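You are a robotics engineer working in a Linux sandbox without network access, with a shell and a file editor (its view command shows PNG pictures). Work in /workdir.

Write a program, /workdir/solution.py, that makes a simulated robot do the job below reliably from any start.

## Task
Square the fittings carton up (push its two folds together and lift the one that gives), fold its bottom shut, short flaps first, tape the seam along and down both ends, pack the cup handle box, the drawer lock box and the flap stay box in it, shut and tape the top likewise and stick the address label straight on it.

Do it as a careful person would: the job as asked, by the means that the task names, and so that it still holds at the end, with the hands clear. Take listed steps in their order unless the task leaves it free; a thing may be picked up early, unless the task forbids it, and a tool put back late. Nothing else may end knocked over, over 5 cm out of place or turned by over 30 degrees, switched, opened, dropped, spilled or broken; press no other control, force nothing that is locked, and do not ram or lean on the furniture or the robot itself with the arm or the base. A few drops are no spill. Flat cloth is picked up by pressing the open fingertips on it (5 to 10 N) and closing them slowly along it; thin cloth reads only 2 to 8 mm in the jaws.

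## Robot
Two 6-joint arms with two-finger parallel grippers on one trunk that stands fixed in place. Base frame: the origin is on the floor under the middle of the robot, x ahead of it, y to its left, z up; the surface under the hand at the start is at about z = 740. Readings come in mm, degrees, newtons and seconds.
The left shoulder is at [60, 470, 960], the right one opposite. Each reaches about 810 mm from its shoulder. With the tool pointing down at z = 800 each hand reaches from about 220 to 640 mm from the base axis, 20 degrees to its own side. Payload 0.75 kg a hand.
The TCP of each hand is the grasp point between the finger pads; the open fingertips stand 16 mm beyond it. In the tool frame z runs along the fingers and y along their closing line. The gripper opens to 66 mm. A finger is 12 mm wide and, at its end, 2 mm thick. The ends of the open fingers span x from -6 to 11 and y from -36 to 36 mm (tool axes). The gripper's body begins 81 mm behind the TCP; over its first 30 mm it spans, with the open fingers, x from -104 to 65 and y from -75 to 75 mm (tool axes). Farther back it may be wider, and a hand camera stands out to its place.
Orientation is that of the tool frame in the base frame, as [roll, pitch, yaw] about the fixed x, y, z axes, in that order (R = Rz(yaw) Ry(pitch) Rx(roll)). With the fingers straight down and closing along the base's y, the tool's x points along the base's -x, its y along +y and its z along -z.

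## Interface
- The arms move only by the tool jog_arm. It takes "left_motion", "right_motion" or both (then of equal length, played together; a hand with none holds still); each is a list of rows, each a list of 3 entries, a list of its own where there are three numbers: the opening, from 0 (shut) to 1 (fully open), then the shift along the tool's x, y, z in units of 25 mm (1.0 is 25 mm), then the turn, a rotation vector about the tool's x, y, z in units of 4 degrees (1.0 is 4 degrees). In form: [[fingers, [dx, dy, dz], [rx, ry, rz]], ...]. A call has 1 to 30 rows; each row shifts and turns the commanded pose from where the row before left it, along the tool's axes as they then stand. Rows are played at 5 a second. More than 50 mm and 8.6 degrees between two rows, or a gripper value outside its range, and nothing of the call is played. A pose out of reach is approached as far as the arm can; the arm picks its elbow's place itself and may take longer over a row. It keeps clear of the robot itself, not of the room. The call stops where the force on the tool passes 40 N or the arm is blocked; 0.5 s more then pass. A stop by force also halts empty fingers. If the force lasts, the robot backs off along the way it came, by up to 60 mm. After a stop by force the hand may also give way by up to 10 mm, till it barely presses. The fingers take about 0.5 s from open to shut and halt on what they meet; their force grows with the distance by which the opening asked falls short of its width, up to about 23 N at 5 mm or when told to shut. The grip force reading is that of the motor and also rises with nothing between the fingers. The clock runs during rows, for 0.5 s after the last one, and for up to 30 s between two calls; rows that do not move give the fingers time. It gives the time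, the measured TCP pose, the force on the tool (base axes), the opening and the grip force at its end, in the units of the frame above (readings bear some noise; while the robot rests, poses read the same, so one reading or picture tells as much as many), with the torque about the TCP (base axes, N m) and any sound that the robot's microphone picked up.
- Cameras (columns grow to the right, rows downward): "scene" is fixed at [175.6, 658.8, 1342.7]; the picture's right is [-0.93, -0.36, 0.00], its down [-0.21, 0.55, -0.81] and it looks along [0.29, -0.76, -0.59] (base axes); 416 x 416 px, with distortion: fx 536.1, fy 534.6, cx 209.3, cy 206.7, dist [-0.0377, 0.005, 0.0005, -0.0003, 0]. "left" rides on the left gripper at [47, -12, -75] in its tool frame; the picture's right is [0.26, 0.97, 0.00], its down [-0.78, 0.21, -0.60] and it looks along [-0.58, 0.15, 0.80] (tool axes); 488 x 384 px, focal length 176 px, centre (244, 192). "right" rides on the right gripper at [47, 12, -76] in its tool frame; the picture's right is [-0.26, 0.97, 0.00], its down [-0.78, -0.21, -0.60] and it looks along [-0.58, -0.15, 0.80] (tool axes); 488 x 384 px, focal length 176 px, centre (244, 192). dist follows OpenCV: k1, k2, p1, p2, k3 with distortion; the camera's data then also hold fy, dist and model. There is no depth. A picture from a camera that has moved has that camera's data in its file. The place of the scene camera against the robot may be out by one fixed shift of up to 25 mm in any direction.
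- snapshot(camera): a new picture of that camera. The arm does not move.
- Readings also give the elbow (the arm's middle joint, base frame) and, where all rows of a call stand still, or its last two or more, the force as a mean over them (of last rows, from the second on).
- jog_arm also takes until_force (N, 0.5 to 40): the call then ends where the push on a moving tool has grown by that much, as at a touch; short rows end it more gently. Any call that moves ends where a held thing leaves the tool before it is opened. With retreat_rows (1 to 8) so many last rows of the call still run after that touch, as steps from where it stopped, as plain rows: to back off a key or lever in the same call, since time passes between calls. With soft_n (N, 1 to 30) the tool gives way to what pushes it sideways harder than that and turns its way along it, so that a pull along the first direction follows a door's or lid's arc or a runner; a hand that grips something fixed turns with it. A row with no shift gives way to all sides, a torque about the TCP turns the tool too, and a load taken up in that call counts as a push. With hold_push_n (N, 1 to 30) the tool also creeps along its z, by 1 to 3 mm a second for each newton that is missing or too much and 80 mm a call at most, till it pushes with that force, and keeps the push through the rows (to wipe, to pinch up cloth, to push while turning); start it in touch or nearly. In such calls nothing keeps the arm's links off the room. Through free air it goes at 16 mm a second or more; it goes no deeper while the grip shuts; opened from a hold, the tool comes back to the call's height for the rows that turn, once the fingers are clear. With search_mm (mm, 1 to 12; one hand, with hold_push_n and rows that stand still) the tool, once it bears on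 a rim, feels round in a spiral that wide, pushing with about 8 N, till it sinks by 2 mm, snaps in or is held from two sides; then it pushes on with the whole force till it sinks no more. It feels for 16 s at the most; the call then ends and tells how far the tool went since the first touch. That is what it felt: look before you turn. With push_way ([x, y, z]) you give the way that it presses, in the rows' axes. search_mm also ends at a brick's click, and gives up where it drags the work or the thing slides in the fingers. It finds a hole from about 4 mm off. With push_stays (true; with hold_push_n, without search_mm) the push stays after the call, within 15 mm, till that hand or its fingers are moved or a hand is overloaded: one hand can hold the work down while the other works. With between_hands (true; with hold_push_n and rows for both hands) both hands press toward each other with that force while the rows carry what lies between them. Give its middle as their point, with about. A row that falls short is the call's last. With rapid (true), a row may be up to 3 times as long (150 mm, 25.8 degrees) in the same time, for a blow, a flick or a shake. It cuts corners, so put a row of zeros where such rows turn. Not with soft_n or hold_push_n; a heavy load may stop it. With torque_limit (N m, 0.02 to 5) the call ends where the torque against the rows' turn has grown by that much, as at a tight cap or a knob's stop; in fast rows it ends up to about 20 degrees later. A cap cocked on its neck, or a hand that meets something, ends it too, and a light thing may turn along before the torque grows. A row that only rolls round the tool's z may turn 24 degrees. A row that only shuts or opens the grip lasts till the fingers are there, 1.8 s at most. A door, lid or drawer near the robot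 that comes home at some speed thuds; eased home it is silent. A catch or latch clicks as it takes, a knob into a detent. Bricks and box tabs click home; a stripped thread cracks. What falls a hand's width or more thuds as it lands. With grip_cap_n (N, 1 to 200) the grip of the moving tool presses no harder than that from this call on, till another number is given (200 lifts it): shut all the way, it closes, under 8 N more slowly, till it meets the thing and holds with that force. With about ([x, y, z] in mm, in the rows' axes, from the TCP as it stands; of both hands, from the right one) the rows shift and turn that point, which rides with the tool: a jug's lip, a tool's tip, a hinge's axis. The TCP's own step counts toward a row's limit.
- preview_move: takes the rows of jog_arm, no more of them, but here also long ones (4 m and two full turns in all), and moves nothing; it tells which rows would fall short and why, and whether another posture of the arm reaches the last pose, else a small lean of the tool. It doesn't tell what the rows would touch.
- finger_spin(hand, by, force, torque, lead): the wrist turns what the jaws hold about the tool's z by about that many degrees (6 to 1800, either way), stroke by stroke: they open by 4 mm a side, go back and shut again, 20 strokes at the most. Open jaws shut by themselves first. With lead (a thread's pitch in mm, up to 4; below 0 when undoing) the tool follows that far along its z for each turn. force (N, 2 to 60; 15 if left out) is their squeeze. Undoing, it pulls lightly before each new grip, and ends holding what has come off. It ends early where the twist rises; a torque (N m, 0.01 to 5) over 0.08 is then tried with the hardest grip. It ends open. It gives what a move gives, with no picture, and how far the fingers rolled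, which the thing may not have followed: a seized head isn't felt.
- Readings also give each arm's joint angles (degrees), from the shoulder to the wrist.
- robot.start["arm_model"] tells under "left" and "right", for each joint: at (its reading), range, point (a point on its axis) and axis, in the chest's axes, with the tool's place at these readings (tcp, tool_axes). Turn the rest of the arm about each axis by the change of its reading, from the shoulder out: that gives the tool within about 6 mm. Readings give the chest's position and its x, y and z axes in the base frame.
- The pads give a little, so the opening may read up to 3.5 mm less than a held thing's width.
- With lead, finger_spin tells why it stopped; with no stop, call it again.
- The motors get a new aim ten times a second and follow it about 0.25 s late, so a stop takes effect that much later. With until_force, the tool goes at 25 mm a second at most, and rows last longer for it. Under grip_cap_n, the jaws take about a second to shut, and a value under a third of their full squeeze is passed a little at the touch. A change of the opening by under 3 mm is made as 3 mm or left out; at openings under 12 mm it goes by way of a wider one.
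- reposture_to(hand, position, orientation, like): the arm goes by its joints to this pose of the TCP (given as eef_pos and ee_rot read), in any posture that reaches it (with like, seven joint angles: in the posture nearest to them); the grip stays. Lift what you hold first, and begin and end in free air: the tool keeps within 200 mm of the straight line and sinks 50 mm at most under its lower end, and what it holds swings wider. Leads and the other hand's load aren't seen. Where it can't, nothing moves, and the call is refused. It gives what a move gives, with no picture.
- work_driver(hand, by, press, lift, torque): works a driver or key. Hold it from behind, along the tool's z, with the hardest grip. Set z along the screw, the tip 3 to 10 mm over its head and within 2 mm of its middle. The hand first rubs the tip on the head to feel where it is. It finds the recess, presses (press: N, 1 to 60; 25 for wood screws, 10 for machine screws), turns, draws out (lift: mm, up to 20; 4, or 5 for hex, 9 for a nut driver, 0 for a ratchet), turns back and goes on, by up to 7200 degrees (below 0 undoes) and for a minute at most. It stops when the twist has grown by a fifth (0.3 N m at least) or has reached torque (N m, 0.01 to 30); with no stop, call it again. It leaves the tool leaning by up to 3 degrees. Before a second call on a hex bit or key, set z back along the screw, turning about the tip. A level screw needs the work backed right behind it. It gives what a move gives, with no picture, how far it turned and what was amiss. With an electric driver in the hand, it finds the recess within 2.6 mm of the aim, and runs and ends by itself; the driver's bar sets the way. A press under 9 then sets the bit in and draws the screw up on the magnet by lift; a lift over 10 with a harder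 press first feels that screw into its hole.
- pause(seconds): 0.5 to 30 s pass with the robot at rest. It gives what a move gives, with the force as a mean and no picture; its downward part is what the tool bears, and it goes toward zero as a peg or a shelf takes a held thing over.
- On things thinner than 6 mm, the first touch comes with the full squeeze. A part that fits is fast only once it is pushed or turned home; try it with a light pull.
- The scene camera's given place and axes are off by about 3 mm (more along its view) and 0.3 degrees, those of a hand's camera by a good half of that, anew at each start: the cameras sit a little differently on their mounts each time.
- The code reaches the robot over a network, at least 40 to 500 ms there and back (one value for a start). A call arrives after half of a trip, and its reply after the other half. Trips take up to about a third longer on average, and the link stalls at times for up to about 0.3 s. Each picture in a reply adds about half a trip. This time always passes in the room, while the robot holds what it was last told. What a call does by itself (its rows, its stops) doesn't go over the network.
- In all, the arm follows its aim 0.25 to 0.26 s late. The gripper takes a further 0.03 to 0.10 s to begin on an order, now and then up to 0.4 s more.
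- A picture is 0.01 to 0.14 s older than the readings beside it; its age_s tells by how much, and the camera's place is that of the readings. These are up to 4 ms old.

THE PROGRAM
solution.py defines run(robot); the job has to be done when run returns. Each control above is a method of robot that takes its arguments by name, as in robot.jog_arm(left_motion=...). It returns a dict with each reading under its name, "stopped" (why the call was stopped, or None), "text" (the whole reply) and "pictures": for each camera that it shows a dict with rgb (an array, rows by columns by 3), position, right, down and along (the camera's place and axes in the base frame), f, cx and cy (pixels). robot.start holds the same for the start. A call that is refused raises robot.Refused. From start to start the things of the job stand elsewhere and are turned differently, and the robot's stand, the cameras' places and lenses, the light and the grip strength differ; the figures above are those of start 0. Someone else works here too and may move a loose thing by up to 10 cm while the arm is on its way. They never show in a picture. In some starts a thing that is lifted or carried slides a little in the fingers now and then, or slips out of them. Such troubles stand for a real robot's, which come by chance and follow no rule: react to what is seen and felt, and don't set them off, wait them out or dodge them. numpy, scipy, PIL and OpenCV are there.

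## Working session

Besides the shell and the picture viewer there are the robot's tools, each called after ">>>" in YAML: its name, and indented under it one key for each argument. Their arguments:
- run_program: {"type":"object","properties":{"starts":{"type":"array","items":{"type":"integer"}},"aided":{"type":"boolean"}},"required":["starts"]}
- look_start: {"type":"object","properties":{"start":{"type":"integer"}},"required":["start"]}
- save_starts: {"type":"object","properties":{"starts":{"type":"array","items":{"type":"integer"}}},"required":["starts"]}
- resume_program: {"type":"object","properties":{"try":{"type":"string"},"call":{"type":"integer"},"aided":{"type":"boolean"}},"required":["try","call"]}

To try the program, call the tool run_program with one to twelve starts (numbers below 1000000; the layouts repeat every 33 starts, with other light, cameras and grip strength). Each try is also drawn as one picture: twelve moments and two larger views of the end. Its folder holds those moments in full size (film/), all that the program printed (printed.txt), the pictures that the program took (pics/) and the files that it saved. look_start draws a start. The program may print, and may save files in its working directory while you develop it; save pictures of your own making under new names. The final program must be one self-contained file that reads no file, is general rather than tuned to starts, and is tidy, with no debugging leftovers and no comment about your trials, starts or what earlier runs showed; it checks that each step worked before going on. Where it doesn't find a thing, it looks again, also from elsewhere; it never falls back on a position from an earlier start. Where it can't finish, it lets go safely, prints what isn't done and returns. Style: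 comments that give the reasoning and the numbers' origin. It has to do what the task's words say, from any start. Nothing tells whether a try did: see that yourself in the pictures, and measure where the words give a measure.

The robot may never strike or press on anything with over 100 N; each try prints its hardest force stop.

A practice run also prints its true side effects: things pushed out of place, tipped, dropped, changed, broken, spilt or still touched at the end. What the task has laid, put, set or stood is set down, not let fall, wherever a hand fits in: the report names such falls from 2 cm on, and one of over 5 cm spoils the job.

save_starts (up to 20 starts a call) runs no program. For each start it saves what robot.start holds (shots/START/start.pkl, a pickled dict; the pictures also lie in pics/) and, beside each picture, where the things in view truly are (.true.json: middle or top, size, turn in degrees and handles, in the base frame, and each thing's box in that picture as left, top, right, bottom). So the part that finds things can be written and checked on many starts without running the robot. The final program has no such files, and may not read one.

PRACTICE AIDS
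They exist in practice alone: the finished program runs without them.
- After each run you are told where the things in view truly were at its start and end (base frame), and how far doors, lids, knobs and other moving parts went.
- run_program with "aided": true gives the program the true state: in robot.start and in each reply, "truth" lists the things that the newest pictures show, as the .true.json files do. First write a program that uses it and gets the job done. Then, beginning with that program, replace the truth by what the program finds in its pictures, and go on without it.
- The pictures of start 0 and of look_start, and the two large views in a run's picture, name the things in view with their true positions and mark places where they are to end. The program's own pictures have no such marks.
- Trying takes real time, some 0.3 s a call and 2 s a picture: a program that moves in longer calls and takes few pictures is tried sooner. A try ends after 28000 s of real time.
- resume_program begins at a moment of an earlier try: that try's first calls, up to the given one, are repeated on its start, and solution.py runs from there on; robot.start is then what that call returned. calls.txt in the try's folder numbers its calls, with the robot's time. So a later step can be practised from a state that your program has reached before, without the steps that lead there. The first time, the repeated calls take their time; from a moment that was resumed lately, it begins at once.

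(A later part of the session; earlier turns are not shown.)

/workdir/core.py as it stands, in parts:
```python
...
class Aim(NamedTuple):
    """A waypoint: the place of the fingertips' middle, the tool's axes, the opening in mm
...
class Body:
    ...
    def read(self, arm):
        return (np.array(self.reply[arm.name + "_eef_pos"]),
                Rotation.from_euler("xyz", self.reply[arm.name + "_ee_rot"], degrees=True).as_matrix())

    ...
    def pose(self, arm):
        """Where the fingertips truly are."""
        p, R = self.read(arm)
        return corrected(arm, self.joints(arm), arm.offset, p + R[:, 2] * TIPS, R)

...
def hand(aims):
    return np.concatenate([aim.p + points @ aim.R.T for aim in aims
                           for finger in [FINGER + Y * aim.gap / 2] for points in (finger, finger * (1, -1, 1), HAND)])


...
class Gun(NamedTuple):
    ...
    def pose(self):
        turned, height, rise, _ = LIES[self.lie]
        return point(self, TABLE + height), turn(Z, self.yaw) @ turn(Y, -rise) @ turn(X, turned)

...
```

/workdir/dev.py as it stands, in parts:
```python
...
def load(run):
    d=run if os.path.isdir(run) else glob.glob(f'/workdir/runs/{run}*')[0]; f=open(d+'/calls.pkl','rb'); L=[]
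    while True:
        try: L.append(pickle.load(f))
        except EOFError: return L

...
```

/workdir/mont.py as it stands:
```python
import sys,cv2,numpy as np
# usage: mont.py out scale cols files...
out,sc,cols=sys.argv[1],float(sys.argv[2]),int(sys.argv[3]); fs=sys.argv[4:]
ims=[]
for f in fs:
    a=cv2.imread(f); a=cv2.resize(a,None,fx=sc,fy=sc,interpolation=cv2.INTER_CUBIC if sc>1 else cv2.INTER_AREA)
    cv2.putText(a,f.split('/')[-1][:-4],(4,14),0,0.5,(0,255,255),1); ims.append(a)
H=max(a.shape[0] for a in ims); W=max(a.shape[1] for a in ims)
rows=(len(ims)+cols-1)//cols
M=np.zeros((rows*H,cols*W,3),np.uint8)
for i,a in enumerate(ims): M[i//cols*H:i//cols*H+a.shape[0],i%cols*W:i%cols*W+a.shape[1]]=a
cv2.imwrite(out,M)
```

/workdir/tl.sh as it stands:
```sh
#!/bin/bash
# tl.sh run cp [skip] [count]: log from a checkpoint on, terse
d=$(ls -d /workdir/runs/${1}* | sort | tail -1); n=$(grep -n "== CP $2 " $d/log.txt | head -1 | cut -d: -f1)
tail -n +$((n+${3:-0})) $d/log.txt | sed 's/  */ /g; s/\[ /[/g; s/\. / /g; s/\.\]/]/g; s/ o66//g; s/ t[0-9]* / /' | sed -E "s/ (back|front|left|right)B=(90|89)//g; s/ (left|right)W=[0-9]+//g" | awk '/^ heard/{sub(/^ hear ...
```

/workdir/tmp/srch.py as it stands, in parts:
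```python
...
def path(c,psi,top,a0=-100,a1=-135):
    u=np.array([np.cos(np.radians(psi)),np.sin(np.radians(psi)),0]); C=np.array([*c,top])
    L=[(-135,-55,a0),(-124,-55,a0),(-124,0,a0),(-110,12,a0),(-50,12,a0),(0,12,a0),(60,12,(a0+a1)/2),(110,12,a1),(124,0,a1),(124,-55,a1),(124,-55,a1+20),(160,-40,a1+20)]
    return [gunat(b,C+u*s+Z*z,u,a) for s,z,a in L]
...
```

View /workdir/runs/119_start208/film.png

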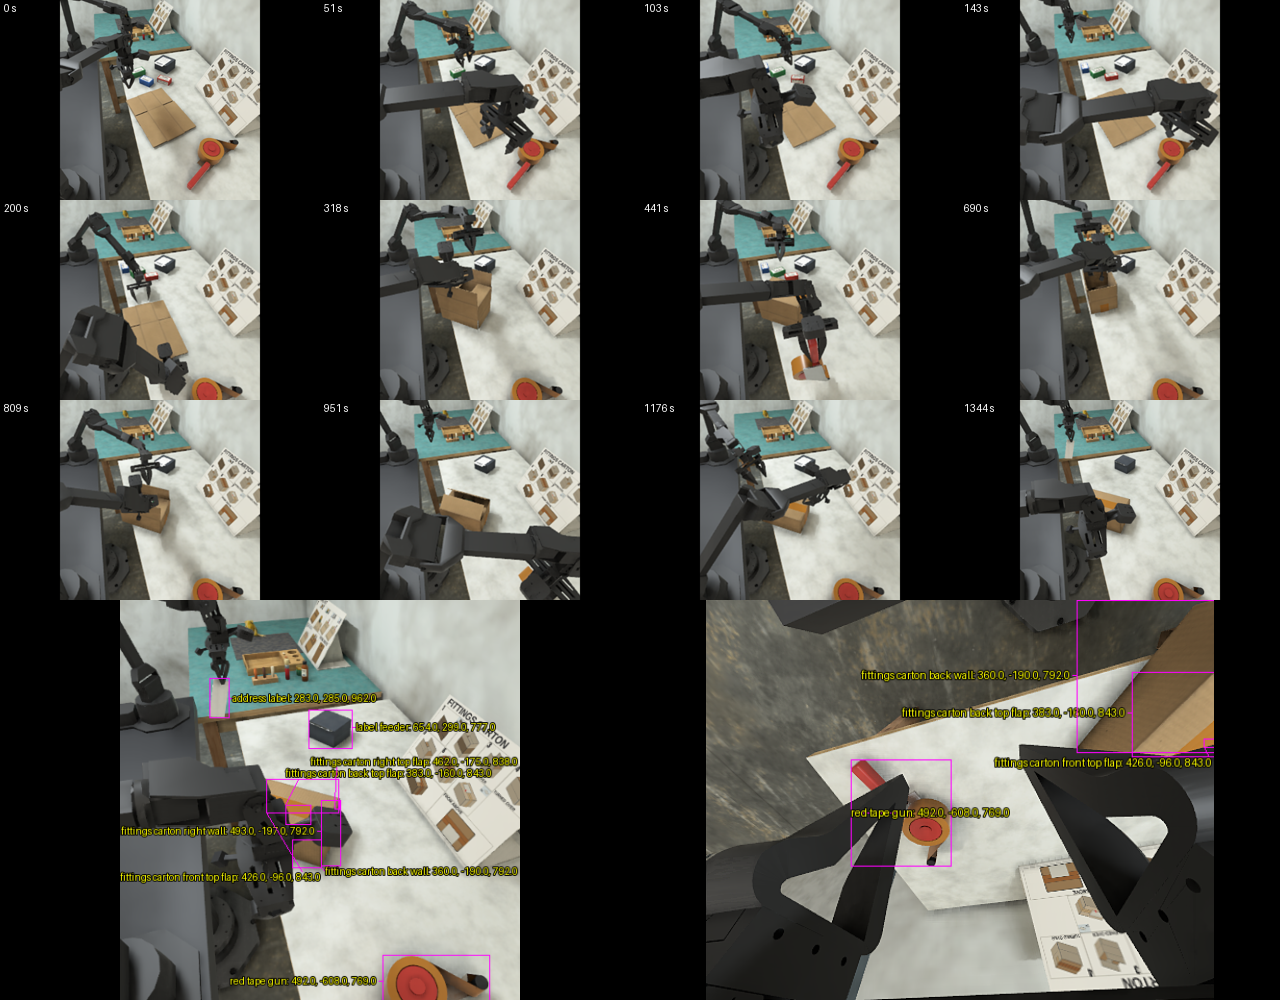

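```bash
cd /workdir && ls runs/119_start208/pics/*.png | sed 's/.*\///' | sort -n | tail -26 | tr '\n' ' '; echo; ls runs/119_start206/pics/*.png | sed 's/.*\///' | sort -n | tail -10 | tr '\n' ' '; grep -n "def label_s" -A22 src/3_things.py; grep -n "def find_feeder" -A28 src/3_things.py
```

```text
586_right.png 594_right.png 609_right.png 610_left.png 639_right.png 648_left.png 649_right.png 655_right.png 669_right.png 670_left.png 699_right.png 708_left.png 709_right.png 715_left.png 724_left.png 725_right.png 743_left.png 744_right.png 753_left.png 754_right.png 764_left.png 765_right.png 776_left.png 777_right.png 787_left.png 788_right.png 
585_left.png 586_right.png 591_left.png 601_left.png 602_right.png 621_left.png 622_right.png 628_right.png 632_right.png 640_right.png 310:def label_seen(views, feeder, label):
311-    """Whether its place is white, but for the print. Beside the feeder, that would be the table."""
312-    grid = np.array([[label.at(along, across, 814) for across in range(-25, 26, 5)] for along in range(-25, 45, 5)])
313-    return feeder.distance(label.at()) < 10 and any(np.mean(view.sample(view.light, grid) > 0.6) > 0.5 for view in views)
314-
315-
316:def label_skew(views, carton):
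317-    """The angle between the carton and the label, 114 by 76: the patch on its top that isn't card."""
318-    def patch(along, across, skew, sides=(114, 76, 0)):
319-        return [carton.top + along * carton.u + across * carton.n + CORNERS * sides @ turn(Z, carton.yaw + skew).T]
320-
321-    match = Match(views, [-view.evidence("card") * view.outline(patch(0, 0, 0, (LONG, SHORT, 0))) for view in views],
322-                  lambda numbers: (patch(*numbers),))
323-    numbers = match.best([(0, across, skew) for across in (0, 35) for skew in (-20, 0, 20)], (8, 8, 5))
324-    demand(match.agreement(numbers) > 0.7, "the label isn't on the carton")
325-    return numbers[2]
326-
327-
328-def still_there(views, carton, behind, alarms=0):
329-    """From close by and half hidden it may seem to be a centimetre off, so each alarm in a row is harder to raise."""
330-    match = Match(views, [view.evidence("card", behind=behind) for view in views], lambda carton: (Carton(*carton).parts(),))
331-    seen = match.refine(carton, (6, 6, 3, 0, 0, 0, 0, 0, 0), 1)
332-    return match.agreement(seen) > 0.85 - 0.08 * alarms and size((seen - carton)[:3] * (1, 1, 2)) < 12 + 8 * alarms
189:def find_feeder(views, xs, ys, was=None):
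190-    """The feeder and the label: where the feeder `was`, perhaps with the label pushed askew, or else anywhere within the limits.
191-    A shadow is as dark, but has nothing white on it."""
192-    def things(numbers):
193-        feeder = Block(*numbers[:3], 118, 120, 75)
194-        return feeder, label_on(feeder, *numbers[3:])
195-
196-    def merit(numbers):
197-        return match.agreement(numbers) - 0.08 * (len(numbers) > 3) - 0.3 * (not label_seen(views, *things(numbers)))
198-
199-    match, found = Match(views, [view.darkness() for view in views], feeder_shape), []
200-    if was:
201-        found = [match.refine(was[:3], (6, 6, 4)),
202-                 match.best([(*was[:3], 0, across, twist) for across in (-20, 0, 20) for twist in range(-60, 61, 15)], (3, 3, 2, 6, 6, 6))]
203-    if max(map(merit, found), default=0) < 0.6:
204-        found += [match.best([(*xy, yaw) for yaw in range(-45, 46, 15)], (10, 10, 8), 2) for xy in match.spots(45, 110, 4, xs, ys)]
205-    numbers = max(found, key=merit)
206-    demand(match.agreement(numbers) > 0.5, "the label feeder isn't to be seen")
207-    return things(numbers)
208-
209-
210-def find_box(views, colour, behind, near=None, floor=TABLE):
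211-    """A box on any of its faces, hidden in part by the things that it may be behind; close to `near`, if that is given."""
212-    length, width, height = BOXES[colour]
213-    match = Match(views, [view.evidence(colour, filled=True, behind=behind) for view in views],
214-                  lambda box: ([Block(*box).corners() + Z * (floor - TABLE)],))
215-    if near:
216-        found = [match.refine(near, (6, 6, 6, 0, 0, 0))]
217-    else:
```

```bash
cd /workdir && P=runs/119_start208/pics; Q=runs/119_start206/pics; python3 mont.py tmp/a.png 0.9 3 $P/715_left.png $P/724_left.png $P/725_right.png $Q/591_left.png $Q/601_left.png $Q/602_right.png $P/743_left.png $P/744_right.png $P/753_left.png; grep -h "find_feeder" -A1 runs/11[5-9]*/log.txt | grep -v "^--" | paste - - | sed 's/ \+/ /g; s/118 120 75//; s/114 76 75.5//' | awk 'NR%2==0' | tail -30 | cut -c1-170
```

```text
 find_feeder [[494.7 220.7 -18.2 118. 120. 75. ]	 [470. 228.9 -18.2 114. 76. 75.5]] agree 0.81 true [498.0, 212.0, 777.0] -110.0 0
 find_feeder [[496. 221.2 -18.7 118. 120. 75. ]	 [471.4 229.6 -18.7 114. 76. 75.5]] agree 0.68 true [498.0, 212.0, 777.0] -110.0 0
 find_feeder [[532.7 140.6 0. 118. 120. 75. ]	 [506.7 140.6 0. 114. 76. 75.5]] agree 0.83 true [531.0, 140.0, 777.0] -90.0 0
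 find_feeder [[489.8 163.3 -2.2 118. 120. 75. ]	 [463.8 164.3 -2.2 114. 76. 75.5]] agree 0.75 true [491.0, 163.0, 777.0] -92.0 0
 find_feeder [[657.1 174. 15.1 118. 120. 75. ]	 [621.8 164.9 17.9 114. 76. 75.5]] agree 0.76 true [648.0, 172.0, 777.0] -72.0 0
 find_feeder [[531.9 140.2 1. 118. 120. 75. ]	 [505.9 139.8 1. 114. 76. 75.5]] agree 0.75 true [531.0, 140.0, 777.0] -90.0 0
 find_feeder [[474.8 12.9 -5. 118. 120. 75. ]	 [448.9 15.1 -5. 114. 76. 75.5]] agree 0.78 true [476.0, 20.0, 777.0] -95.0 0
 find_feeder [[565.2 145.4 -29. 118. 120. 75. ]	 [542.4 158.1 -29. 114. 76. 75.5]] agree 0.79 true [562.0, 153.0, 777.0] -118.0 0
 find_feeder [[515.4 57.9 25. 118. 120. 75. ]	 [491.8 46.9 25. 114. 76. 75.5]] agree 0.86 true [511.0, 59.0, 777.0] -64.0 0
 find_feeder [[585.8 89.4 -0.3 118. 120. 75. ]	 [559.8 89.5 -0.3 114. 76. 75.5]] agree 0.81 true [581.0, 90.0, 777.0] -90.0 0
 find_feeder [[523.6 106.5 -36.5 118. 120. 75. ]	 [502.7 121.9 -36.5 114. 76. 75.5]] agree 0.81 true [527.0, 104.0, 777.0] -126.0 0
 find_feeder [[583.9 144.8 0.9 118. 120. 75. ]	 [557.9 144.4 0.9 114. 76. 75.5]] agree 0.80 true [581.0, 140.0, 777.0] -90.0 0
 find_feeder [[528.8 88.2 -0.1 118. 120. 75. ]	 [502.8 88.3 -0.1 114. 76. 75.5]] agree 0.83 true [531.0, 90.0, 777.0] -90.0 0
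 find_feeder [[514.9 58.1 25.1 118. 120. 75. ]	 [491.4 47.1 25.1 114. 76. 75.5]] agree 0.86 true [511.0, 59.0, 777.0] -64.0 0
 find_feeder [[520.3 60.5 26.5 118. 120. 75. ]	 [490.8 46.3 25.6 114. 76. 75.5]] agree 0.81 true [511.0, 59.0, 777.0] -64.0 0
 find_feeder [[539.7 189.7 29. 118. 120. 75. ]	 [516.9 177.1 29. 114. 76. 75.5]] agree 0.81 true [534.0, 190.0, 777.0] -61.0 0
 find_feeder [[584.2 89.6 -0.2 118. 120. 75. ]	 [558.2 89.7 -0.2 114. 76. 75.5]] agree 0.74 true [581.0, 90.0, 777.0] -90.0 0
 find_feeder [[558.2 222.5 -9.5 118. 120. 75. ]	 [532.6 226.8 -9.5 114. 76. 75.5]] agree 0.78 true [556.0, 223.0, 777.0] -99.0 0
 find_feeder [[524. 106. -36.2 118. 120. 75. ]	 [503.1 121.4 -36.2 114. 76. 75.5]] agree 0.69 true [527.0, 104.0, 777.0] -126.0 0
 find_feeder [[530.8 109.9 8. 118. 120. 75. ]	 [505. 106.3 8. 114. 76. 75.5]] agree 0.75 true [526.0, 109.0, 777.0] -82.0 0
 find_feeder [[584.6 144.6 1.3 118. 120. 75. ]	 [558.6 144. 1.3 114. 76. 75.5]] agree 0.80 true [581.0, 140.0, 777.0] -90.0 0
 find_feeder [[620.3 264. -1.8 118. 120. 75. ]	 [594.3 264.8 -1.8 114. 76. 75.5]] agree 0.73 true [612.0, 270.0, 777.0] -91.0 0
 find_feeder [[528. 87.9 -0.2 118. 120. 75. ]	 [502. 88. -0.2 114. 76. 75.5]] agree 0.79 true [531.0, 90.0, 777.0] -90.0 0
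 find_feeder [[737. 183.1 -1.1 118. 120. 75. ]	 [702.1 184.2 -0.4 114. 76. 75.5]] agree 0.84 true [724.0, 192.0, 777.0] -90.0 0
 find_feeder [[579.2 181.6 -1.5 118. 120. 75. ]	 [553.2 182.3 -1.5 114. 76. 75.5]] agree 0.78 true [575.0, 183.0, 777.0] -91.0 0
 find_feeder [[666.2 302.1 33.7 118. 120. 75. ]	 [639.2 284.6 34.4 114. 76. 75.5]] agree 0.63 true [654.0, 299.0, 777.0] -55.0 0
 find_feeder [[572.6 199.3 3.6 118. 120. 75. ]	 [546.7 197.6 3.6 114. 76. 75.5]] agree 0.82 true [569.0, 201.0, 777.0] -86.0 0
 find_feeder [[648.4 62.7 -6.1 118. 120. 75. ]	 [622.5 65.4 -6.1 114. 76. 75.5]] agree 0.75 true [647.0, 58.0, 777.0] -98.0 0
```

View /workdir/tmp/a.png

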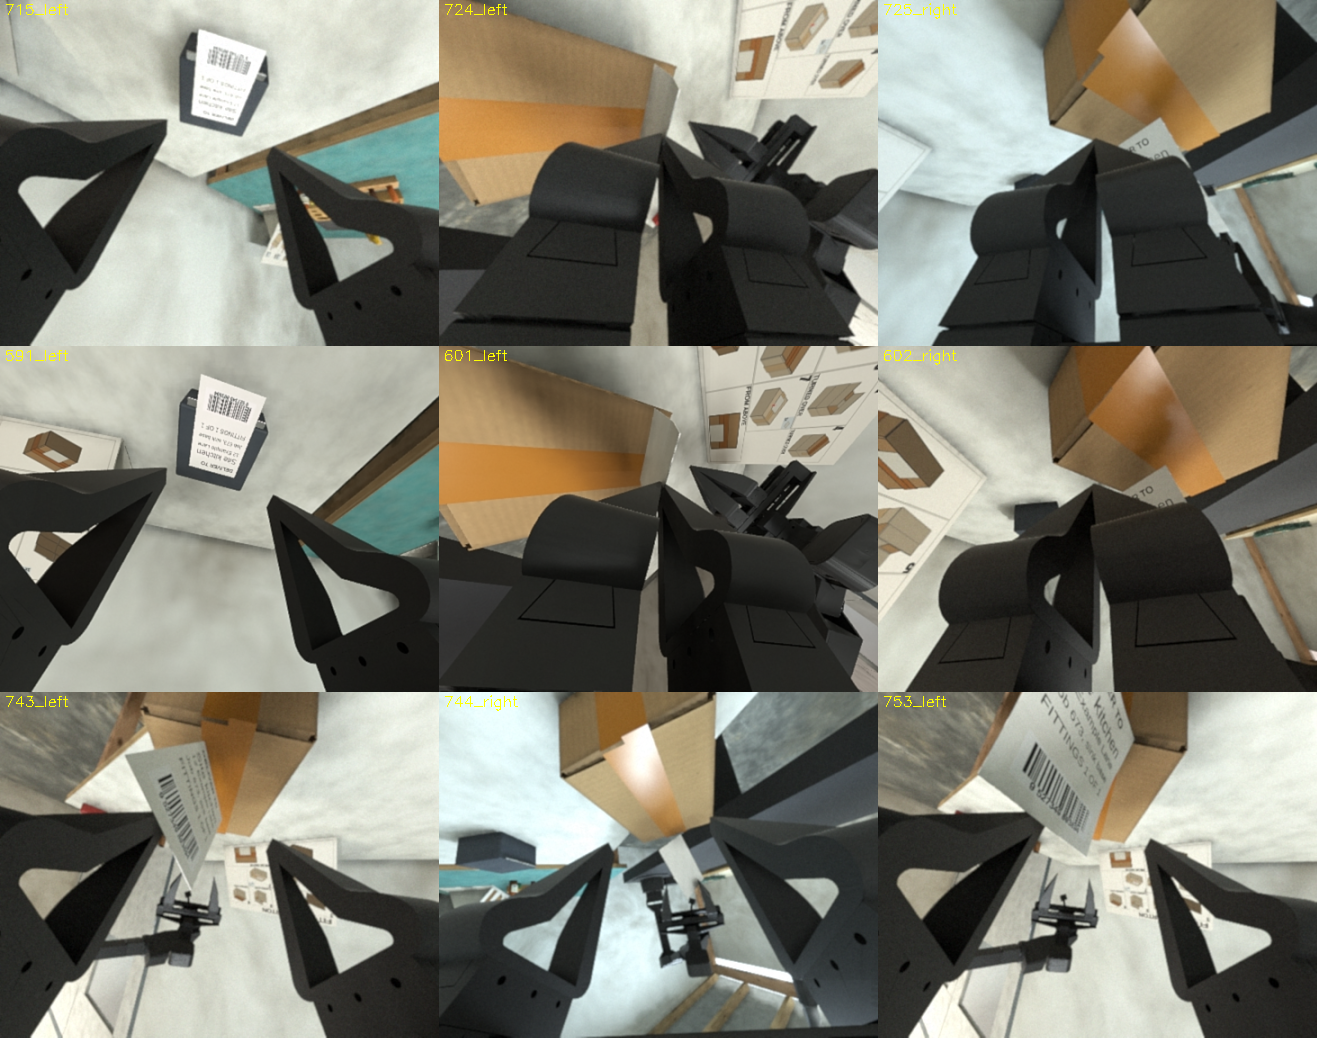

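```bash
cd /workdir && cat > tmp/lab.py <<'EOF'
import glob,re,sys
for r in sys.argv[1:]:
  for d in sorted(glob.glob(f'runs/{r}*')):
    try: t=open(d+'/log.txt').read()
    except: continue
    if 'STEP address' not in t: continue
    t=t[t.rindex('STEP address'):]; 
    if 'still_there' not in t: continue
    a=t[:t.index('still_there')]; t=t[t.index('still_there'):]
    L=[re.sub(r'\s+',' ',l).replace('[ ','[').replace('.','') for l in t.splitlines()[1:] if l.startswith('#')]
    out=[]
    for l in L:
        m=re.search(r'([lr]) \[(\S+) (\S+) (\S+)\] e\[(\S+) (\S+) (\S+)\] F\[(\S+) (\S+) (\S+)\] o(\d+)',l)
        if not m: continue
        if m[1]=='l' and m[11]=='13': break
        out.append(f'{m[1]}{int(m[4])+int(m[7])}/{m[10]}')
    g=[re.sub(r'\s+',' ',l).replace('[ ','[').replace('.','') for l in a.splitlines() if l.startswith('#') and l.rstrip().endswith('o0') and ' r ' not in l]
    print(d[5:].replace('_start',' '),' '.join(out),'| pinch',re.search(r'e\[.*',g[0])[0][:24] if g else '')
EOF
python3 tmp/lab.py 115 117 119; sed -n 1,200p dev.py | grep -n "truth" | head
```

```text
115 191 l864/1 r874/2 r858/1 r857/2 r856/1 r854/2 r854/4 r854/9 | pinch e[-1 3 -1] F[1 -2 -4] o0
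115 192 l863/2 r875/-1 r859/2 r856/0 r856/1 r853/1 r852/2 r852/2 r852/6 | pinch e[0 1 -1] F[2 -2 -3] o0
115 193 l863/6 r876/0 r861/1 r856/2 r855/1 r853/1 r851/1 r851/2 r851/3 r850/5 | pinch e[4 -3 12] F[-8 7 14] o0
115 194 l865/7 r875/-2 r860/2 r856/0 r854/1 r852/1 r851/0 r849/1 r848/2 r849/5 r848/5 r849/8 | pinch e[1 -1 5] F[-7 4 8] o0
115 195 l862/4 r875/-1 r861/2 r858/2 r855/2 r854/2 r853/1 r851/1 r850/2 r848/4 r849/6 r849/8 | pinch e[0 0 0] F[2 -2 -2] o0
115 203 l864/1 r874/2 r858/2 r858/1 r856/1 r854/1 r852/1 r851/1 r849/1 r849/1 r849/5 r849/8 | pinch e[4 -2 11] F[-6 9 12] o0
115 217 l864/0 r876/0 r859/1 r859/1 r858/1 r856/2 r856/1 r853/1 r852/3 r851/6 | pinch e[-2 3 -1] F[3 -2 -3] o0
117 196 l869/1 r873/2 r857/1 r856/0 r855/1 r854/2 r854/1 r852/2 r850/2 r849/2 r850/5 r849/7 | pinch e[24 15 11] F[8 0 5] o0
117 197 l864/6 r874/-1 r859/0 r858/0 r856/2 r853/0 r852/3 r853/4 | pinch e[2 -2 3] F[2 -2 -3] o0
117 198 l863/9 r873/-1 r858/1 r858/0 r856/1 r855/2 r854/1 r853/2 r853/3 r852/6 | pinch e[3 -1 8] F[-9 7 12] o0
117 199 l864/8 r874/0 r858/1 r857/2 r856/1 r855/1 r854/1 r854/2 r853/5 r852/7 | pinch e[0 -2 7] F[-9 4 11] o0
117 200 l862/2 r875/-1 r860/1 r858/2 r856/2 r854/1 r853/0 r851/1 r850/2 r850/4 r851/6 | pinch e[3 -1 8] F[-10 8 13] o0
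117 201 l862/3 r874/-1 r858/2 r858/1 r855/1 r853/2 r853/2 r851/1 r850/2 r849/4 r850/6 | pinch e[2 2 0] F[2 -4 -3] o0
117 202 l860/4 r875/-1 r859/1 r858/1 r856/1 r855/2 r854/1 r852/2 r851/2 r850/4 r851/6 | pinch e[3 -4 7] F[-8 6 11] o0
117 204 l860/5 r875/-1 r859/1 r855/1 r854/1 r852/1 r851/1 r850/2 r849/2 r848/2 r849/4 r848/6 | pinch e[0 2 0] F[2 -1 -2] o0
117 205 l864/6 r876/-2 r860/2 r858/2 r856/1 r854/2 r852/2 r852/1 r850/3 r850/6 | pinch e[-1 1 -1] F[0 -3 -2] o0
117 223 l864/6 r879/-1 r865/0 r859/1 r856/2 r854/2 r853/2 r851/1 r851/3 r850/4 | pinch e[3 -2 10] F[-11 5 11] o
119 206 l862/3 r872/-1 r859/0 r855/0 r853/0 r852/2 r852/1 r851/1 r850/3 r849/3 r849/8 | pinch e[1 1 0] F[2 -2 -4] o0
119 208 l867/1 r876/-1 r860/1 r858/0 r855/1 r852/2 r853/3 r852/2 r852/5 | pinch e[1 2 7] F[-11 4 12] o0
119 209 l865/8 r873/-2 r858/2 r857/1 r856/0 r853/1 r852/2 r852/4 r851/6 | pinch e[0 1 1] F[2 -1 -2] o0
119 212 l863/4 r874/-1 r860/1 r857/1 r855/1 r852/1 r851/1 r849/1 r849/2 r848/4 r849/6 | pinch e[-1 2 -1] F[3 -3 -2] o0
1:"""development harness around core.py: logs calls, pictures, truth; checkpoints for resume"""
14:        s.robot=robot; s.start=robot.start; s.Refused=robot.Refused; s.n=n; s.truth={}; s.fresh={}; s.out=open('calls.pkl','wb'); s.note('start',{},s.start); s.body=None
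17:        s.fresh={t['name']:t for t in r.get('truth') or []}; s.truth.update(s.fresh)
60:    t=TAP and TAP.truth.get(n); return f"true {t['handles'][0] if 'handles' in t else t['centre']} {t['yaw']} {t.get('tilt')}" if t else ''
```

```bash
cd /workdir && W=210 ./tl.sh 119_start213 171 0 100 | grep -v "^#[0-9]* [lr] \[[^]]*\] e\[[^]]*\] F\[[^]]*\]$" | cut -c1-200; grep -n "table\|find_feeder" runs/119_start213/log.txt | head -3
```

```text
== CP 171 t275
#172 l [300 -95 999] e[-5 1 -4] F[-2 4 -1] | r [314 -334 999] e[3 -4 -2] F[0 0 -2]
 find_carton [304.1 -213 91 82.1 0 0 0 1 0 ] agree 0.98 in[260 -199 818] -88 backW=99 leftB=-1
== STEP roll
#181 l [302 -78 842] e[0 3 -9] F[-1 2 2] | r [307 -348 842] e[-3 -1 -2] F[-2 0 2]
 still_there 1.0 agree 0.99 [-0.2 -1.5 -0.4]
 left hand out of reach, row 4 (row 4: the arm would meet the robot's body; short by 21.0 mm and 2.0 degrees)
#186 l [305 -95 842] e[3 2 1] F[1 1 1] | r [305 -321 841] e[0 0 0] F[0 -1 1]
== HITCH Hitch("row 4 (row 4: the arm would meet the robot's body; short by 21.0 mm and 2.0 degrees)")
== CP 199 t319
#200 l [315 20 1096] e[0 2 -10] F[-3 3 -2] | r [315 -220 1096] e[0 -1 -7] F[-2 -1 -1]
 find_carton [308.1 -219.1 89.5 82 0 0 0 1 0 ] agree 0.98 in[263 -204 818] -90 backW=99 frontT=1 leftB=-1
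#203 l [309 -99 1096] e[-1 -1 -13] F[-4 5 -2] | r [307 -339 1096] e[-1 -1 -5] F[3 0 1]
 find_carton [307.4 -223 89.5 84.7 0 0 0 1 0 ] agree 0.98 in[263 -204 818] -90 backW=99 frontT=1 leftB=-1
== STEP roll
#211 l [309 -88 843] e[-2 2 -9] F[-2 2 2] | r [306 -358 843] e[-1 -1 -3] F[0 0 2]
 still_there 1.0 agree 0.99 [-0.2 0.5 -0.9]
#214 l [308 -111 843] e[4 4 0] F[-4 21 4] o65 | r [306 -335 843] e[-3 0 -1] F[0 -17 -2]
#215 l [340 32 878] e[0 0 2] F[0 13 -1] | r [340 -192 878] e[5 -4 1] F[-1 -15 2]
#216 l [340 32 866] e[-1 1 6] F[-4 18 6] | r [340 -192 866] e[5 -3 7] F[-3 -18 11]
#217 l [340 60 866] e[-1 0 2] F[2 -2 -3] | r [340 -220 866] e[-4 2 -2] F[0 1 -2]
#218 l [340 90 976] e[-1 3 0] F[3 0 -3] | r [340 -250 976] e[-2 0 -1] F[0 0 -2]
== CP 218 t351
#219 l [315 40 1096] e[-2 3 -3] F[-2 3 -2] | r [315 -200 1096] e[-5 0 -2] F[-2 0 -1]
 find_carton [305.5 -100.7 93.5 88.8 0 0 0 1 0 ] agree 0.92 in[251 -80 884] -84 backW=100 frontT=2 leftB=-1
== STEP roll
#222 l [296 49 923] e[0 1 1] F[-2 1 2] | r [315 -250 923] e[-2 2 2] F[-2 -1 1]
 left hand out of reach, row 4 (row 4: the arm would meet the robot's body; short by 22.0 mm and 0.0 degrees)
 REFUSED reposture_to it found no way there; nothing moved
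#224 l [298 39 866] e[0 0 0] F[-1 2 2] | r [313 -235 845] e[0 0 0] F[1 0 2]
== HITCH Hitch("row 4 (row 4: the arm would meet the robot's body; short by 22.0 mm and 0.0 degrees)")
== CP 238 t385
#239 l [298 19 1000] e[0 3 -10] F[-2 3 -1] | r [313 -220 1000] e[1 -2 -4] F[-3 -1 0]
 find_carton [288.3 -94.3 102.5 87.9 0 0 0 1 0 ] agree 0.92 in[252 -80 884] -84 backW=101 leftB=-1
== STEP roll
 still_there 0.0 agree 0.75 [28.7 -26.7 11.5]
== HITCH Hitch('the carton has been moved')
== CP 253 t412
#254 l [262 23 1000] e[0 3 -10] F[-2 3 -1] | r [314 -211 1000] e[0 -2 -5] F[-2 0 0]
 find_carton [295.8 -101.5 101.3 88.4 0 0 0 1 0 ] agree 0.93 in[252 -80 884] -84 backW=101 leftB=-1
== STEP roll
 still_there 0.0 agree 0.75 [20.2 -22.9 20.8]
== HITCH Hitch('the carton has been moved')
== CP 268 t440
#269 l [272 16 1000] e[0 3 -9] F[-2 3 0] | r [319 -219 1000] e[-2 -1 -8] F[-2 0 -1]
 find_carton [293.2 -90.8 90.9 88.5 0 0 0 1 0 ] agree 0.93 in[252 -80 884] -84 backW=101 leftB=-1
== STEP roll
#276 l [291 59 923] e[-3 2 -7] F[-1 1 1] | r [295 -241 923] e[1 1 -4] F[-1 0 2]
 left hand out of reach, row 4 (row 4: the arm would meet the robot's body; short by 25.0 mm and 0.0 degrees)
 REFUSED reposture_to it found no way there; nothing moved
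#278 l [289 50 864] e[0 0 0] F[-1 0 2] | r [299 -226 840] e[0 0 -1] F[0 0 1]
== HITCH Hitch("row 4 (row 4: the arm would meet the robot's body; short by 25.0 mm and 0.0 degrees)")
8:   find_table [215. 265.] 
13:   find_feeder [[478.7  87.7  -8.7 118.  120.   75. ]
```

```bash
cd /workdir; grep -n "calib" -A3 runs/119_start213/log.txt | head -8; grep -n "class Carton" -A62 src/3_things.py
```

```text
7:   calibrate 121.0 
8-   find_table [215. 265.] 
9-   label_seen 1.0 agree 0.80 true [447.0, 97.0, 815.0] -98.0 0
10-   label_seen 1.0 agree 0.80 true [447.0, 97.0, 815.0] -98.0 0
81:class Carton(NamedTuple):
82-    """The carton, with its long walls along the yaw. It stands with one end up, or it lies on a long
83-    wall: then `upper` is the end that points away from the robot when the yaw is 90."""
84-    x: float
85-    y: float
86-    yaw: float
87-    shear: float = 90.0
88-    short: float = 0.0        # how far the upper flaps are folded
89-    long_left: float = 0.0
90-    long_right: float = 0.0
91-    lying: float = 0.0
92-    lower_shut: float = 0.0
93-
94-    @property
95-    def u(self):
96-        return heading(self.yaw)
97-
98-    @property
99-    def n(self):
100-        return heading(self.yaw - 90)
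101-
102-    @property
103-    def middle(self):
104-        """The middle of the walls."""
105-        if self.lying:
106-            return point(self, TABLE + 3.5 + SHORT / 2 * sin(self.shear))
107-        return point(self, TABLE + (52.5 if self.lower_shut else 126.0))
108-
109-    @property
110-    def top(self):
111-        """The middle of the upper end, once that is shut."""
112-        return self.middle + Z * (HINGE_LONG + 3.5)
113-
114-    def block(self):
115-        """What it takes up of the room, flaps and all."""
116-        corners = (np.concatenate(self.parts()) - point(self, TABLE)) @ turn(Z, self.yaw)
117-        return Block(*self[:3], *2 * np.abs(corners[:, :2]).max(0), corners[:, 2].max())
118-
119-    def parts(self):
120-        R = np.column_stack([self.u, Z, self.n]) if self.lying else turn(Z, self.yaw)
121-        return placed(carton_parts(self.shear, self[4:7], SHUT if self.lower_shut else STRAIGHT), self.middle, R)
122-
123-    def put(self, xy, yaw):
124-        return self._replace(x=xy[0], y=xy[1], yaw=yaw)
125-
126-    def towards(self, goal, share):
127-        x, y, yaw = np.add(self[:3], np.subtract(goal[:3], self[:3]) * share)
128-        return self.put((x, y), yaw)
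129-
130-
131-# The tape gun in its own axes: from the handle's middle, x to the head, y to the side of the roll.
132-GUN = [CORNERS * (124, 20, 30) + (5, 0, 0), RING * (52, 52, 48) + (133, 26.5, 0)]
133-ROLLER = np.array([236.0, -32.5, 0])
134-LOOSE_END = np.array([(x, y, z) for x, y in ((170, 55), (244, -24), (236, -44)) for z in (-24, 24)])   # from the roll to the roller
135-SIDE_PLATE = np.array([(56, -17, -28), (56, 40, -28), (160, 42, -28), (240, -26, -28)])
136-# It lies flat with the roll on its left, but a fall may leave it on any other face of its hull. For each: the turn
137-# about the handle, the height of the handle's middle, its rise towards the head, and where the hand has room on it.
138-FLAT, ROLL_UP, FACE_DOWN, HEAD_UP, HANDLE_UP = range(5)
139-LIES = {FLAT: (0, 29, 0, 35), ROLL_UP: (90, 17, 7, 15), FACE_DOWN: (180, 21, 4, 35), HEAD_UP: (270, 32, 21, 10), HANDLE_UP: (270, 172, -50, 10)}
140-
141-
142-class Gun(NamedTuple):
143-    """The tape gun on the table."""
```

```bash
cd /workdir && P=runs/119_start213; ls $P/film; ls $P/pics/*.png | sed 's/.*\///' | sort -n | sed -n 45,62p | tr '\n' ' '; python3 mont.py tmp/a.png 1.0 3 $(ls $P/film/*.png | sed -n '8p;9p;12p')
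```

```text
00_0s.png
01_38s.png
02_64s.png
03_90s.png
04_116s.png
05_150s.png
06_202s.png
07_253s.png
08_315s.png
09_395s.png
10_489s.png
11_591s.png
234_left.png 235_right.png 237_left.png 238_right.png 246_left.png 247_right.png 255_left.png 256_right.png 277_left.png 278_right.png 284_right.png 294_left.png 295_right.png 300_right.png 310_left.png 311_right.png 335_left.png 336_right.png 
```

View /workdir/tmp/a.png

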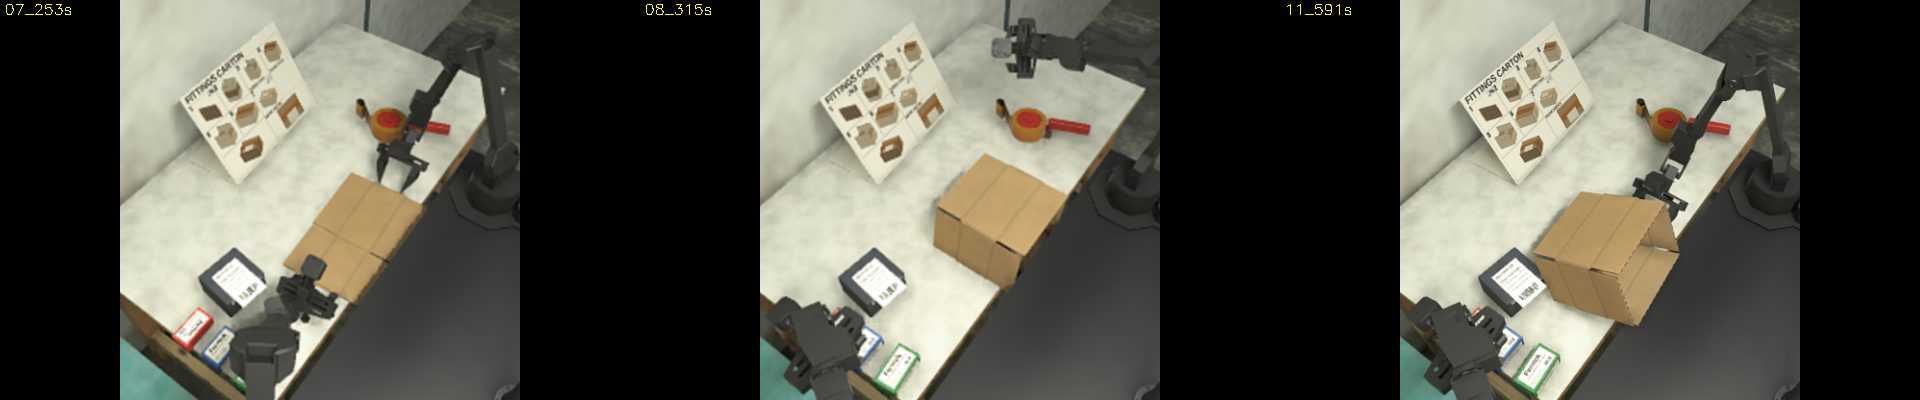

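```bash
cd /workdir && sed -n 1,140p dev.py | cut -c1-260; cat tmp/off.py; grep -l "robot's body" runs/1[01]*/log.txt
```

```text
"""development harness around core.py: logs calls, pictures, truth; checkpoints for resume"""
import sys,os,pickle,glob,traceback,time
sys.path.insert(0,'/workdir')
import numpy as np, cv2, core
np.set_printoptions(precision=1,suppress=True,linewidth=160)
LOG=None; TAP=None
def say(*a):
    global LOG
    if LOG is None: LOG=open('log.txt','w',buffering=1)
    print(*a,file=LOG)
class Tap:
    def __init__(s,robot,n=0):
        global TAP; TAP=s
        s.robot=robot; s.start=robot.start; s.Refused=robot.Refused; s.n=n; s.truth={}; s.fresh={}; s.out=open('calls.pkl','wb'); s.note('start',{},s.start); s.body=None
        os.makedirs('my',exist_ok=True)
    def note(s,name,k,r):
        s.fresh={t['name']:t for t in r.get('truth') or []}; s.truth.update(s.fresh)
        pickle.dump((s.n,name,k,r),s.out); s.out.flush()
    def __getattr__(s,name):
        def f(**k):
            try: r=getattr(s.robot,name)(**k)
            except s.Refused as e: say('   REFUSED',name,e); raise
            s.n+=1; s.note(name,k,r)
            if name=='snapshot': cv2.imwrite(f"my/{s.n:03d}_{k['camera']}.png",r['pictures'][k['camera']]['rgb'][:,:,::-1])
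            if r.get('stopped'): say('   STOP',r['stopped'][:110])
            for key in r:
                if 'out of reach' in key or key=='heard': say('  ',key[:24],r[key])
            return r
        return f
def line(b,arms,tag=''):
    r=b.reply
    say(f"#{TAP.n} {tag}t{r['clock']:.0f}",' | '.join(f"{a.name[0]} {a.aim.p.round().astype(int)} e{b.lag(a).round().astype(int)} F{np.round(r.get(a.name+'_mean force',r[a.name+'_wrist_force'])).astype(int)} o{b.gap(a):.0f}" for a in arms))
_move=core.Body.move
def move(s,plan,*a,**k):
    try: return _move(s,plan,*a,**k)
    finally: line(s,list(plan))
core.Body.move=move
def load(run):
    d=run if os.path.isdir(run) else glob.glob(f'/workdir/runs/{run}*')[0]; f=open(d+'/calls.pkl','rb'); L=[]
    while True:
        try: L.append(pickle.load(f))
        except EOFError: return L

# ---- job harness
def tstate():
    o=[]
    if not TAP: return ""
    for n,t in sorted(TAP.fresh.items()):
        if 'now' in t: o.append(n.replace('fittings carton ','').replace(' flap','').replace(' bottom','B').replace(' top','T').replace(' wall','W')+'=%g'%round(t['now']))
    t=TAP.fresh.get('fittings carton inside')
    return (f"in{np.round(t['top']).astype(int)} {t['yaw']:.0f} " if t else '')+' '.join(x for x in o if not x.endswith(('=0','=-0')))
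def logged(name,extra=None):
    f=getattr(core,name)
    def g(*a,**k):
        try: r=f(*a,**k)
        except core.Hitch as e: say('  ',name,'FAILED',e,AGREE[-1:]); overlay(name); raise
        say('  ',name,np.round(np.array(r,float),1),extra(a,r) if extra else ''); overlay(name); return r
    setattr(core,name,g)
def tr(n):
    t=TAP and TAP.truth.get(n); return f"true {t['handles'][0] if 'handles' in t else t['centre']} {t['yaw']} {t.get('tilt')}" if t else ''
AGREE=[]
_ag=core.Match.agreement
LASTM=[]
def ag(s,n): r=_ag(s,n); AGREE.append(r); LASTM[:]=[s,n]; return r
def overlay(name):
    if not LASTM or not TAP: return
    m,n=LASTM; ims=[]
    for v,l in list(zip(m.views,m.layers))[:4]:
        a=v.rgb[:,:,::-1].copy(); cv2.drawContours(a,cv2.findContours(v.outline(*m.shape(n)),cv2.RETR_LIST,cv2.CHAIN_APPROX_NONE)[0],-1,(0,255,0),1)
        ims.append(np.vstack([a[::1],cv2.cvtColor(((l+1)*127).astype(np.uint8),cv2.COLOR_GRAY2BGR)]))
    cv2.imwrite(f'my/ov_{TAP.n:03d}_{name}.jpg',np.hstack(ims)); LASTM.clear()
core.Match.agreement=ag
REF=[]
_rf=core.Match.refine
def rf(s,g,*a,**k): r=_rf(s,g,*a,**k); REF.append((r-np.array(g,float))[:3].round(1)); return r
core.Match.refine=rf
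last=lambda:'agree %.2f '%AGREE[-1]
logged('find_carton',lambda a,r:last()+tstate()); logged('find_box',lambda a,r:last()+a[1]+' '+tr(core.BOX_NAMES[a[1]])); logged('find_gun',lambda a,r:last()+tr('red tape gun'))
logged('find_feeder',lambda a,r:last()+tr('label feeder')); logged('find_table'); logged('calibrate'); logged('still_there',lambda a,r:last()+str(REF[-1]))
_fg=core.find_grasp
def fg(*a):
    try: r=_fg(*a)
    except core.Hitch: say('   find_grasp FAILED',AGREE[-1:]); overlay('grasp'); raise
    R=a[2]@r[1].T; say('   find_grasp',r[0].round(1),core.rotation_vector(r[1]@core.Taper.usual_grasp[1].T).round(1),last(),'handle',(a[1]-R@r[0]).round(),tr('red tape gun')); overlay('grasp'); return r
core.find_grasp=fg
for n in ('label_skew','label_seen','tape_seen'):
    if hasattr(core,n): logged(n,lambda a,r,n=n:(last() if AGREE else '')+tr('address label' if 'label' in n else 'red tape gun'))
def checkpoint(job,tag):
    b=job.body; r=b.robot; b.robot=None; reply=b.reply; b.reply={k:v for k,v in reply.items() if k!='pictures'}; views=job.__dict__.pop('views',None)
    os.makedirs('cp',exist_ok=True); pickle.dump(job,open(f'cp/{TAP.n}.pkl','wb')); b.robot=r; job.views=views
    say(f'== CP {TAP.n} {tag} t{reply["clock"]:.0f}')
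_next=core.Job.next_step; SEEN=[]
def next_step(s):
    checkpoint(s,''); r=_next(s); say('== STEP',r and r.__name__)
    SEEN.append(r and r.__name__)
    if r and (r.__name__ in STOP or TAP.n>LIMIT or SEEN[-20:]==[r.__name__]*20): raise SystemExit
    return r
next_step.__name__='next_step'; core.Job.next_step=next_step
_wd=core.Hands.withdraw; HITCHES=[]
def withdraw(s):
    say('== HITCH',repr(sys.exc_info()[1])); HITCHES.append(1)
    if len(HITCHES)>MAXH: raise SystemExit
    _wd(s)
core.Hands.withdraw=withdraw
STOP=(); LIMIT=10**6; MAXH=3
def run(robot,resume=None,stop=(),maxh=3,limit=10**6,then=None):
    global STOP,MAXH,LIMIT; STOP,MAXH,LIMIT=stop,maxh,limit
    try:
        if resume:
            job=pickle.load(open(glob.glob(f'/workdir/runs/{resume[0]}*/cp/{resume[1]}.pkl')[0],'rb')); job.body.robot=Tap(robot,resume[1]); job.rise=job.body.rise
            job.gun,job.gun_home=(g._replace(lie=0) if g and g[3]==1 else g for g in (job.gun,job.gun_home))
            then(job) if then else job.finish()
        else: core.run(Tap(robot))
    except SystemExit: say('== stopped')
    except Exception: say(traceback.format_exc()[-600:])
"""offline helpers"""
import sys; sys.path.insert(0,'/workdir')
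import dev, core, numpy as np, cv2, time, pickle, glob, json
from core import *
class Stub:
    def __init__(s,start): s.start=start
def replay(run,upto=10**9):
    """body, list of (n,view,truth)"""
    L=dev.load(run); b=Body(Stub(L[0][3])); out=[]; T={}
    for n,name,k,r in L:
        if n>upto: break
        for t in r.get('truth') or []: T[t['name']]=t
        if 'left_eef_pos' in r: b.reply=r
        for cam,pic in (r.get('pictures') or {}).items():
            if cam!='scene':
                a=b.left if cam=='left' else b.right
                v=View(pic,a,b); v.n=n; v.truth=dict(T); v.fresh={t['name']:t for t in r.get('truth') or []}; out.append(v)
    return b,out
def mont(ims,name,cols=4,sc=1):
    ims=[cv2.resize(a,None,fx=sc,fy=sc,interpolation=cv2.INTER_AREA if sc<1 else cv2.INTER_CUBIC) for a in ims]
    ims=[np.dstack([a]*3) if a.ndim==2 else a for a in ims]
    H=max(a.shape[0] for a in ims); W=max(a.shape[1] for a in ims); M=np.zeros(((len(ims)+cols-1)//cols*H,cols*W,3),np.uint8)
    for i,a in enumerate(ims): M[i//cols*H:i//cols*H+a.shape[0],i%cols*W:i%cols*W+a.shape[1]]=a
    cv2.imwrite('/workdir/tmp/'+name+'.png',M[:,:,::-1])
def views(run,cp=None,cprun=None):
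    """views of a run by call number, with the calibration of a checkpoint"""
    fs=sorted(glob.glob(f'/workdir/runs/{cprun or run}*/cp/{cp or "*"}.pkl')); job=pickle.load(open(fs[0],'rb')); b=job.body; out={}; T={}
    for n,name,k,r in dev.load(run):
        for t in r.get('truth') or []: T[t['name']]=t
        if 'left_eef_pos' in r: b.reply=r
        if name=='snapshot':
            cam=k['camera']
            if cam!='scene':
                v=View(r['pictures'][cam],b.left if cam=='left' else b.right,b); v.truth=dict(T); out[n]=v
    return job,out
def over(v,parts,covers=(),col=(0,255,0),a=None):
    a=v.rgb.copy() if a is None else a; cv2.drawContours(a,cv2.findContours(v.outline(parts,covers),cv2.RETR_LIST,cv2.CHAIN_APPROX_NONE)[0],-1,col,1); return a
def lay(l): return ((np.clip(l,-1,1)+1)*127).astype(np.uint8)
runs/101_start170/log.txt
runs/103_start170/log.txt
runs/109_start170/log.txt
runs/110_start170/log.txt
runs/110_start180/log.txt
runs/114_start184/log.txt
runs/115_start203/log.txt
runs/119_start213/log.txt
```

```bash
cd /workdir && cat > tmp/plate.py <<'EOF'
import sys; sys.path.insert(0,'/workdir/tmp')
from off import *
np.set_printoptions(precision=0,suppress=True,linewidth=200)
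rows=[]
for d in sorted(glob.glob('runs/11[0457-9]_*')+glob.glob('runs/10[39]_start170')):
    try: L=dev.load(d); job=pickle.load(open(glob.glob(d+'/cp/*.pkl')[0],'rb'))
    except Exception: continue
    best={}
    for n,name,k,r in L:
        if name!='jog_arm': continue
        for arm in job.arms:
            if arm.name+'_motion' not in k: continue
            R=Rotation.from_euler('xyz',r[arm.name+'_ee_rot'],degrees=True).as_matrix(); p=np.array(r[arm.name+'_eef_pos'])+16*R[:,2]
            pts=hand([Aim(p,R,r[arm.name+'_opening'])]); low=pts[pts[:,2]<900]
            if not len(low): continue
            i=low[:,0].argmin(); short=[v for key,v in r.items() if 'out of reach' in key and arm.name in key and 'body' in v]
            job.body.reply=r; pt,Rt=job.body.pose(arm); tr=hand([Aim(pt,Rt,r[arm.name+'_opening'])])[pts[:,2]<900][i]
            if short: print('SHORT',d[5:],n,arm.name,'tips',p,'x',R[:,0].round(1)*10,'z',R[:,2].round(1)*10,'min read',low[i],'true',tr,short[0][-40:])
            elif low[i,0]<best.get(arm.name,(999,))[0]: best[arm.name]=(low[i,0],n,low[i],tr)
    rows+= [(v[0],d[5:],a,*v[1:]) for a,v in best.items()]
for r in sorted(rows)[:14]: print(*r[1:])
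EOF
python3 tmp/plate.py
```

```text
SHORT 103_start170 173 right tips [ 285. -367.  859.] x [10.  0. -1.] z [-0. 10.  1.] min read [ 183. -485.  834.] true [ 188. -486.  822.] s body; short by 6.0 mm and 0.0 degrees)
SHORT 109_start170 270 right tips [ 288. -367.  824.] x [10.  0. -1.] z [-0. 10. -1.] min read [ 187. -487.  815.] true [ 191. -486.  817.] s body; short by 7.0 mm and 0.0 degrees)
SHORT 110_start170 170 right tips [ 288. -366.  826.] x [10.  0. -0.] z [-0. 10. -1.] min read [ 188. -487.  817.] true [ 192. -486.  819.] s body; short by 5.0 mm and 0.0 degrees)
SHORT 110_start180 242 left tips [292. -68. 845.] x [10.  0.  1.] z [  0. -10.  -1.] min read [182.  84. 871.] true [188.  80. 882.]  body; short by 23.0 mm and 0.0 degrees)
SHORT 110_start180 268 left tips [333. -95. 834.] x [10.  2.  1.] z [  2. -10.  -0.] min read [193.  30. 855.] true [199.  27. 867.] s body; short by 5.0 mm and 0.0 degrees)
SHORT 115_start203 168 right tips [ 288. -362.  826.] x [10.  0. -1.] z [-0. 10. -1.] min read [ 186. -481.  818.] true [ 190. -481.  819.]  body; short by 13.0 mm and 2.0 degrees)
SHORT 119_start213 184 left tips [294. -94. 830.] x [10. -0.  1.] z [ -0. -10.  -0.] min read [191.  23. 851.] true [198.  19. 864.]  body; short by 21.0 mm and 2.0 degrees)
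SHORT 119_start213 223 left tips [286.  40. 856.] x [10.  0.  0.] z [  0. -10.  -0.] min read [179. 193. 878.] true [185. 189. 887.]  body; short by 22.0 mm and 0.0 degrees)
SHORT 119_start213 277 left tips [277.  51. 854.] x [10. -0.  0.] z [ -0. -10.  -0.] min read [176. 169. 878.] true [183. 165. 888.]  body; short by 25.0 mm and 0.0 degrees)
115_start203 right 615 [ 30.  33. 896.] [ 46.  22. 897.]
117_start199 right 511 [ 30.  21. 892.] [ 32.  17. 897.]
117_start223 right 539 [ 34.  31. 899.] [ 47.  24. 897.]
110_start184 right 764 [ 36.  21. 892.] [ 46.  18. 894.]
115_start217 right 526 [ 38.  36. 899.] [ 48.  32. 901.]
110_start188 right 525 [ 39.  11. 893.] [ 50.  15. 898.]
110_start185 right 543 [ 40.  22. 896.] [ 41.  22. 893.]
115_start193 right 564 [ 40.  29. 896.] [ 45.  21. 897.]
119_start209 right 569 [ 43.  15. 897.] [ 40.  19. 898.]
119_start206 right 516 [ 45.  14. 896.] [ 48.  16. 894.]
110_start189 right 501 [ 48.  36. 897.] [ 53.  26. 900.]
117_start197 right 487 [ 49.  17. 897.] [ 50.  19. 900.]
115_start194 right 495 [ 49.  24. 897.] [ 48.  19. 895.]
110_start170 right 726 [ 49.  47. 897.] [ 64.  35. 898.]
```

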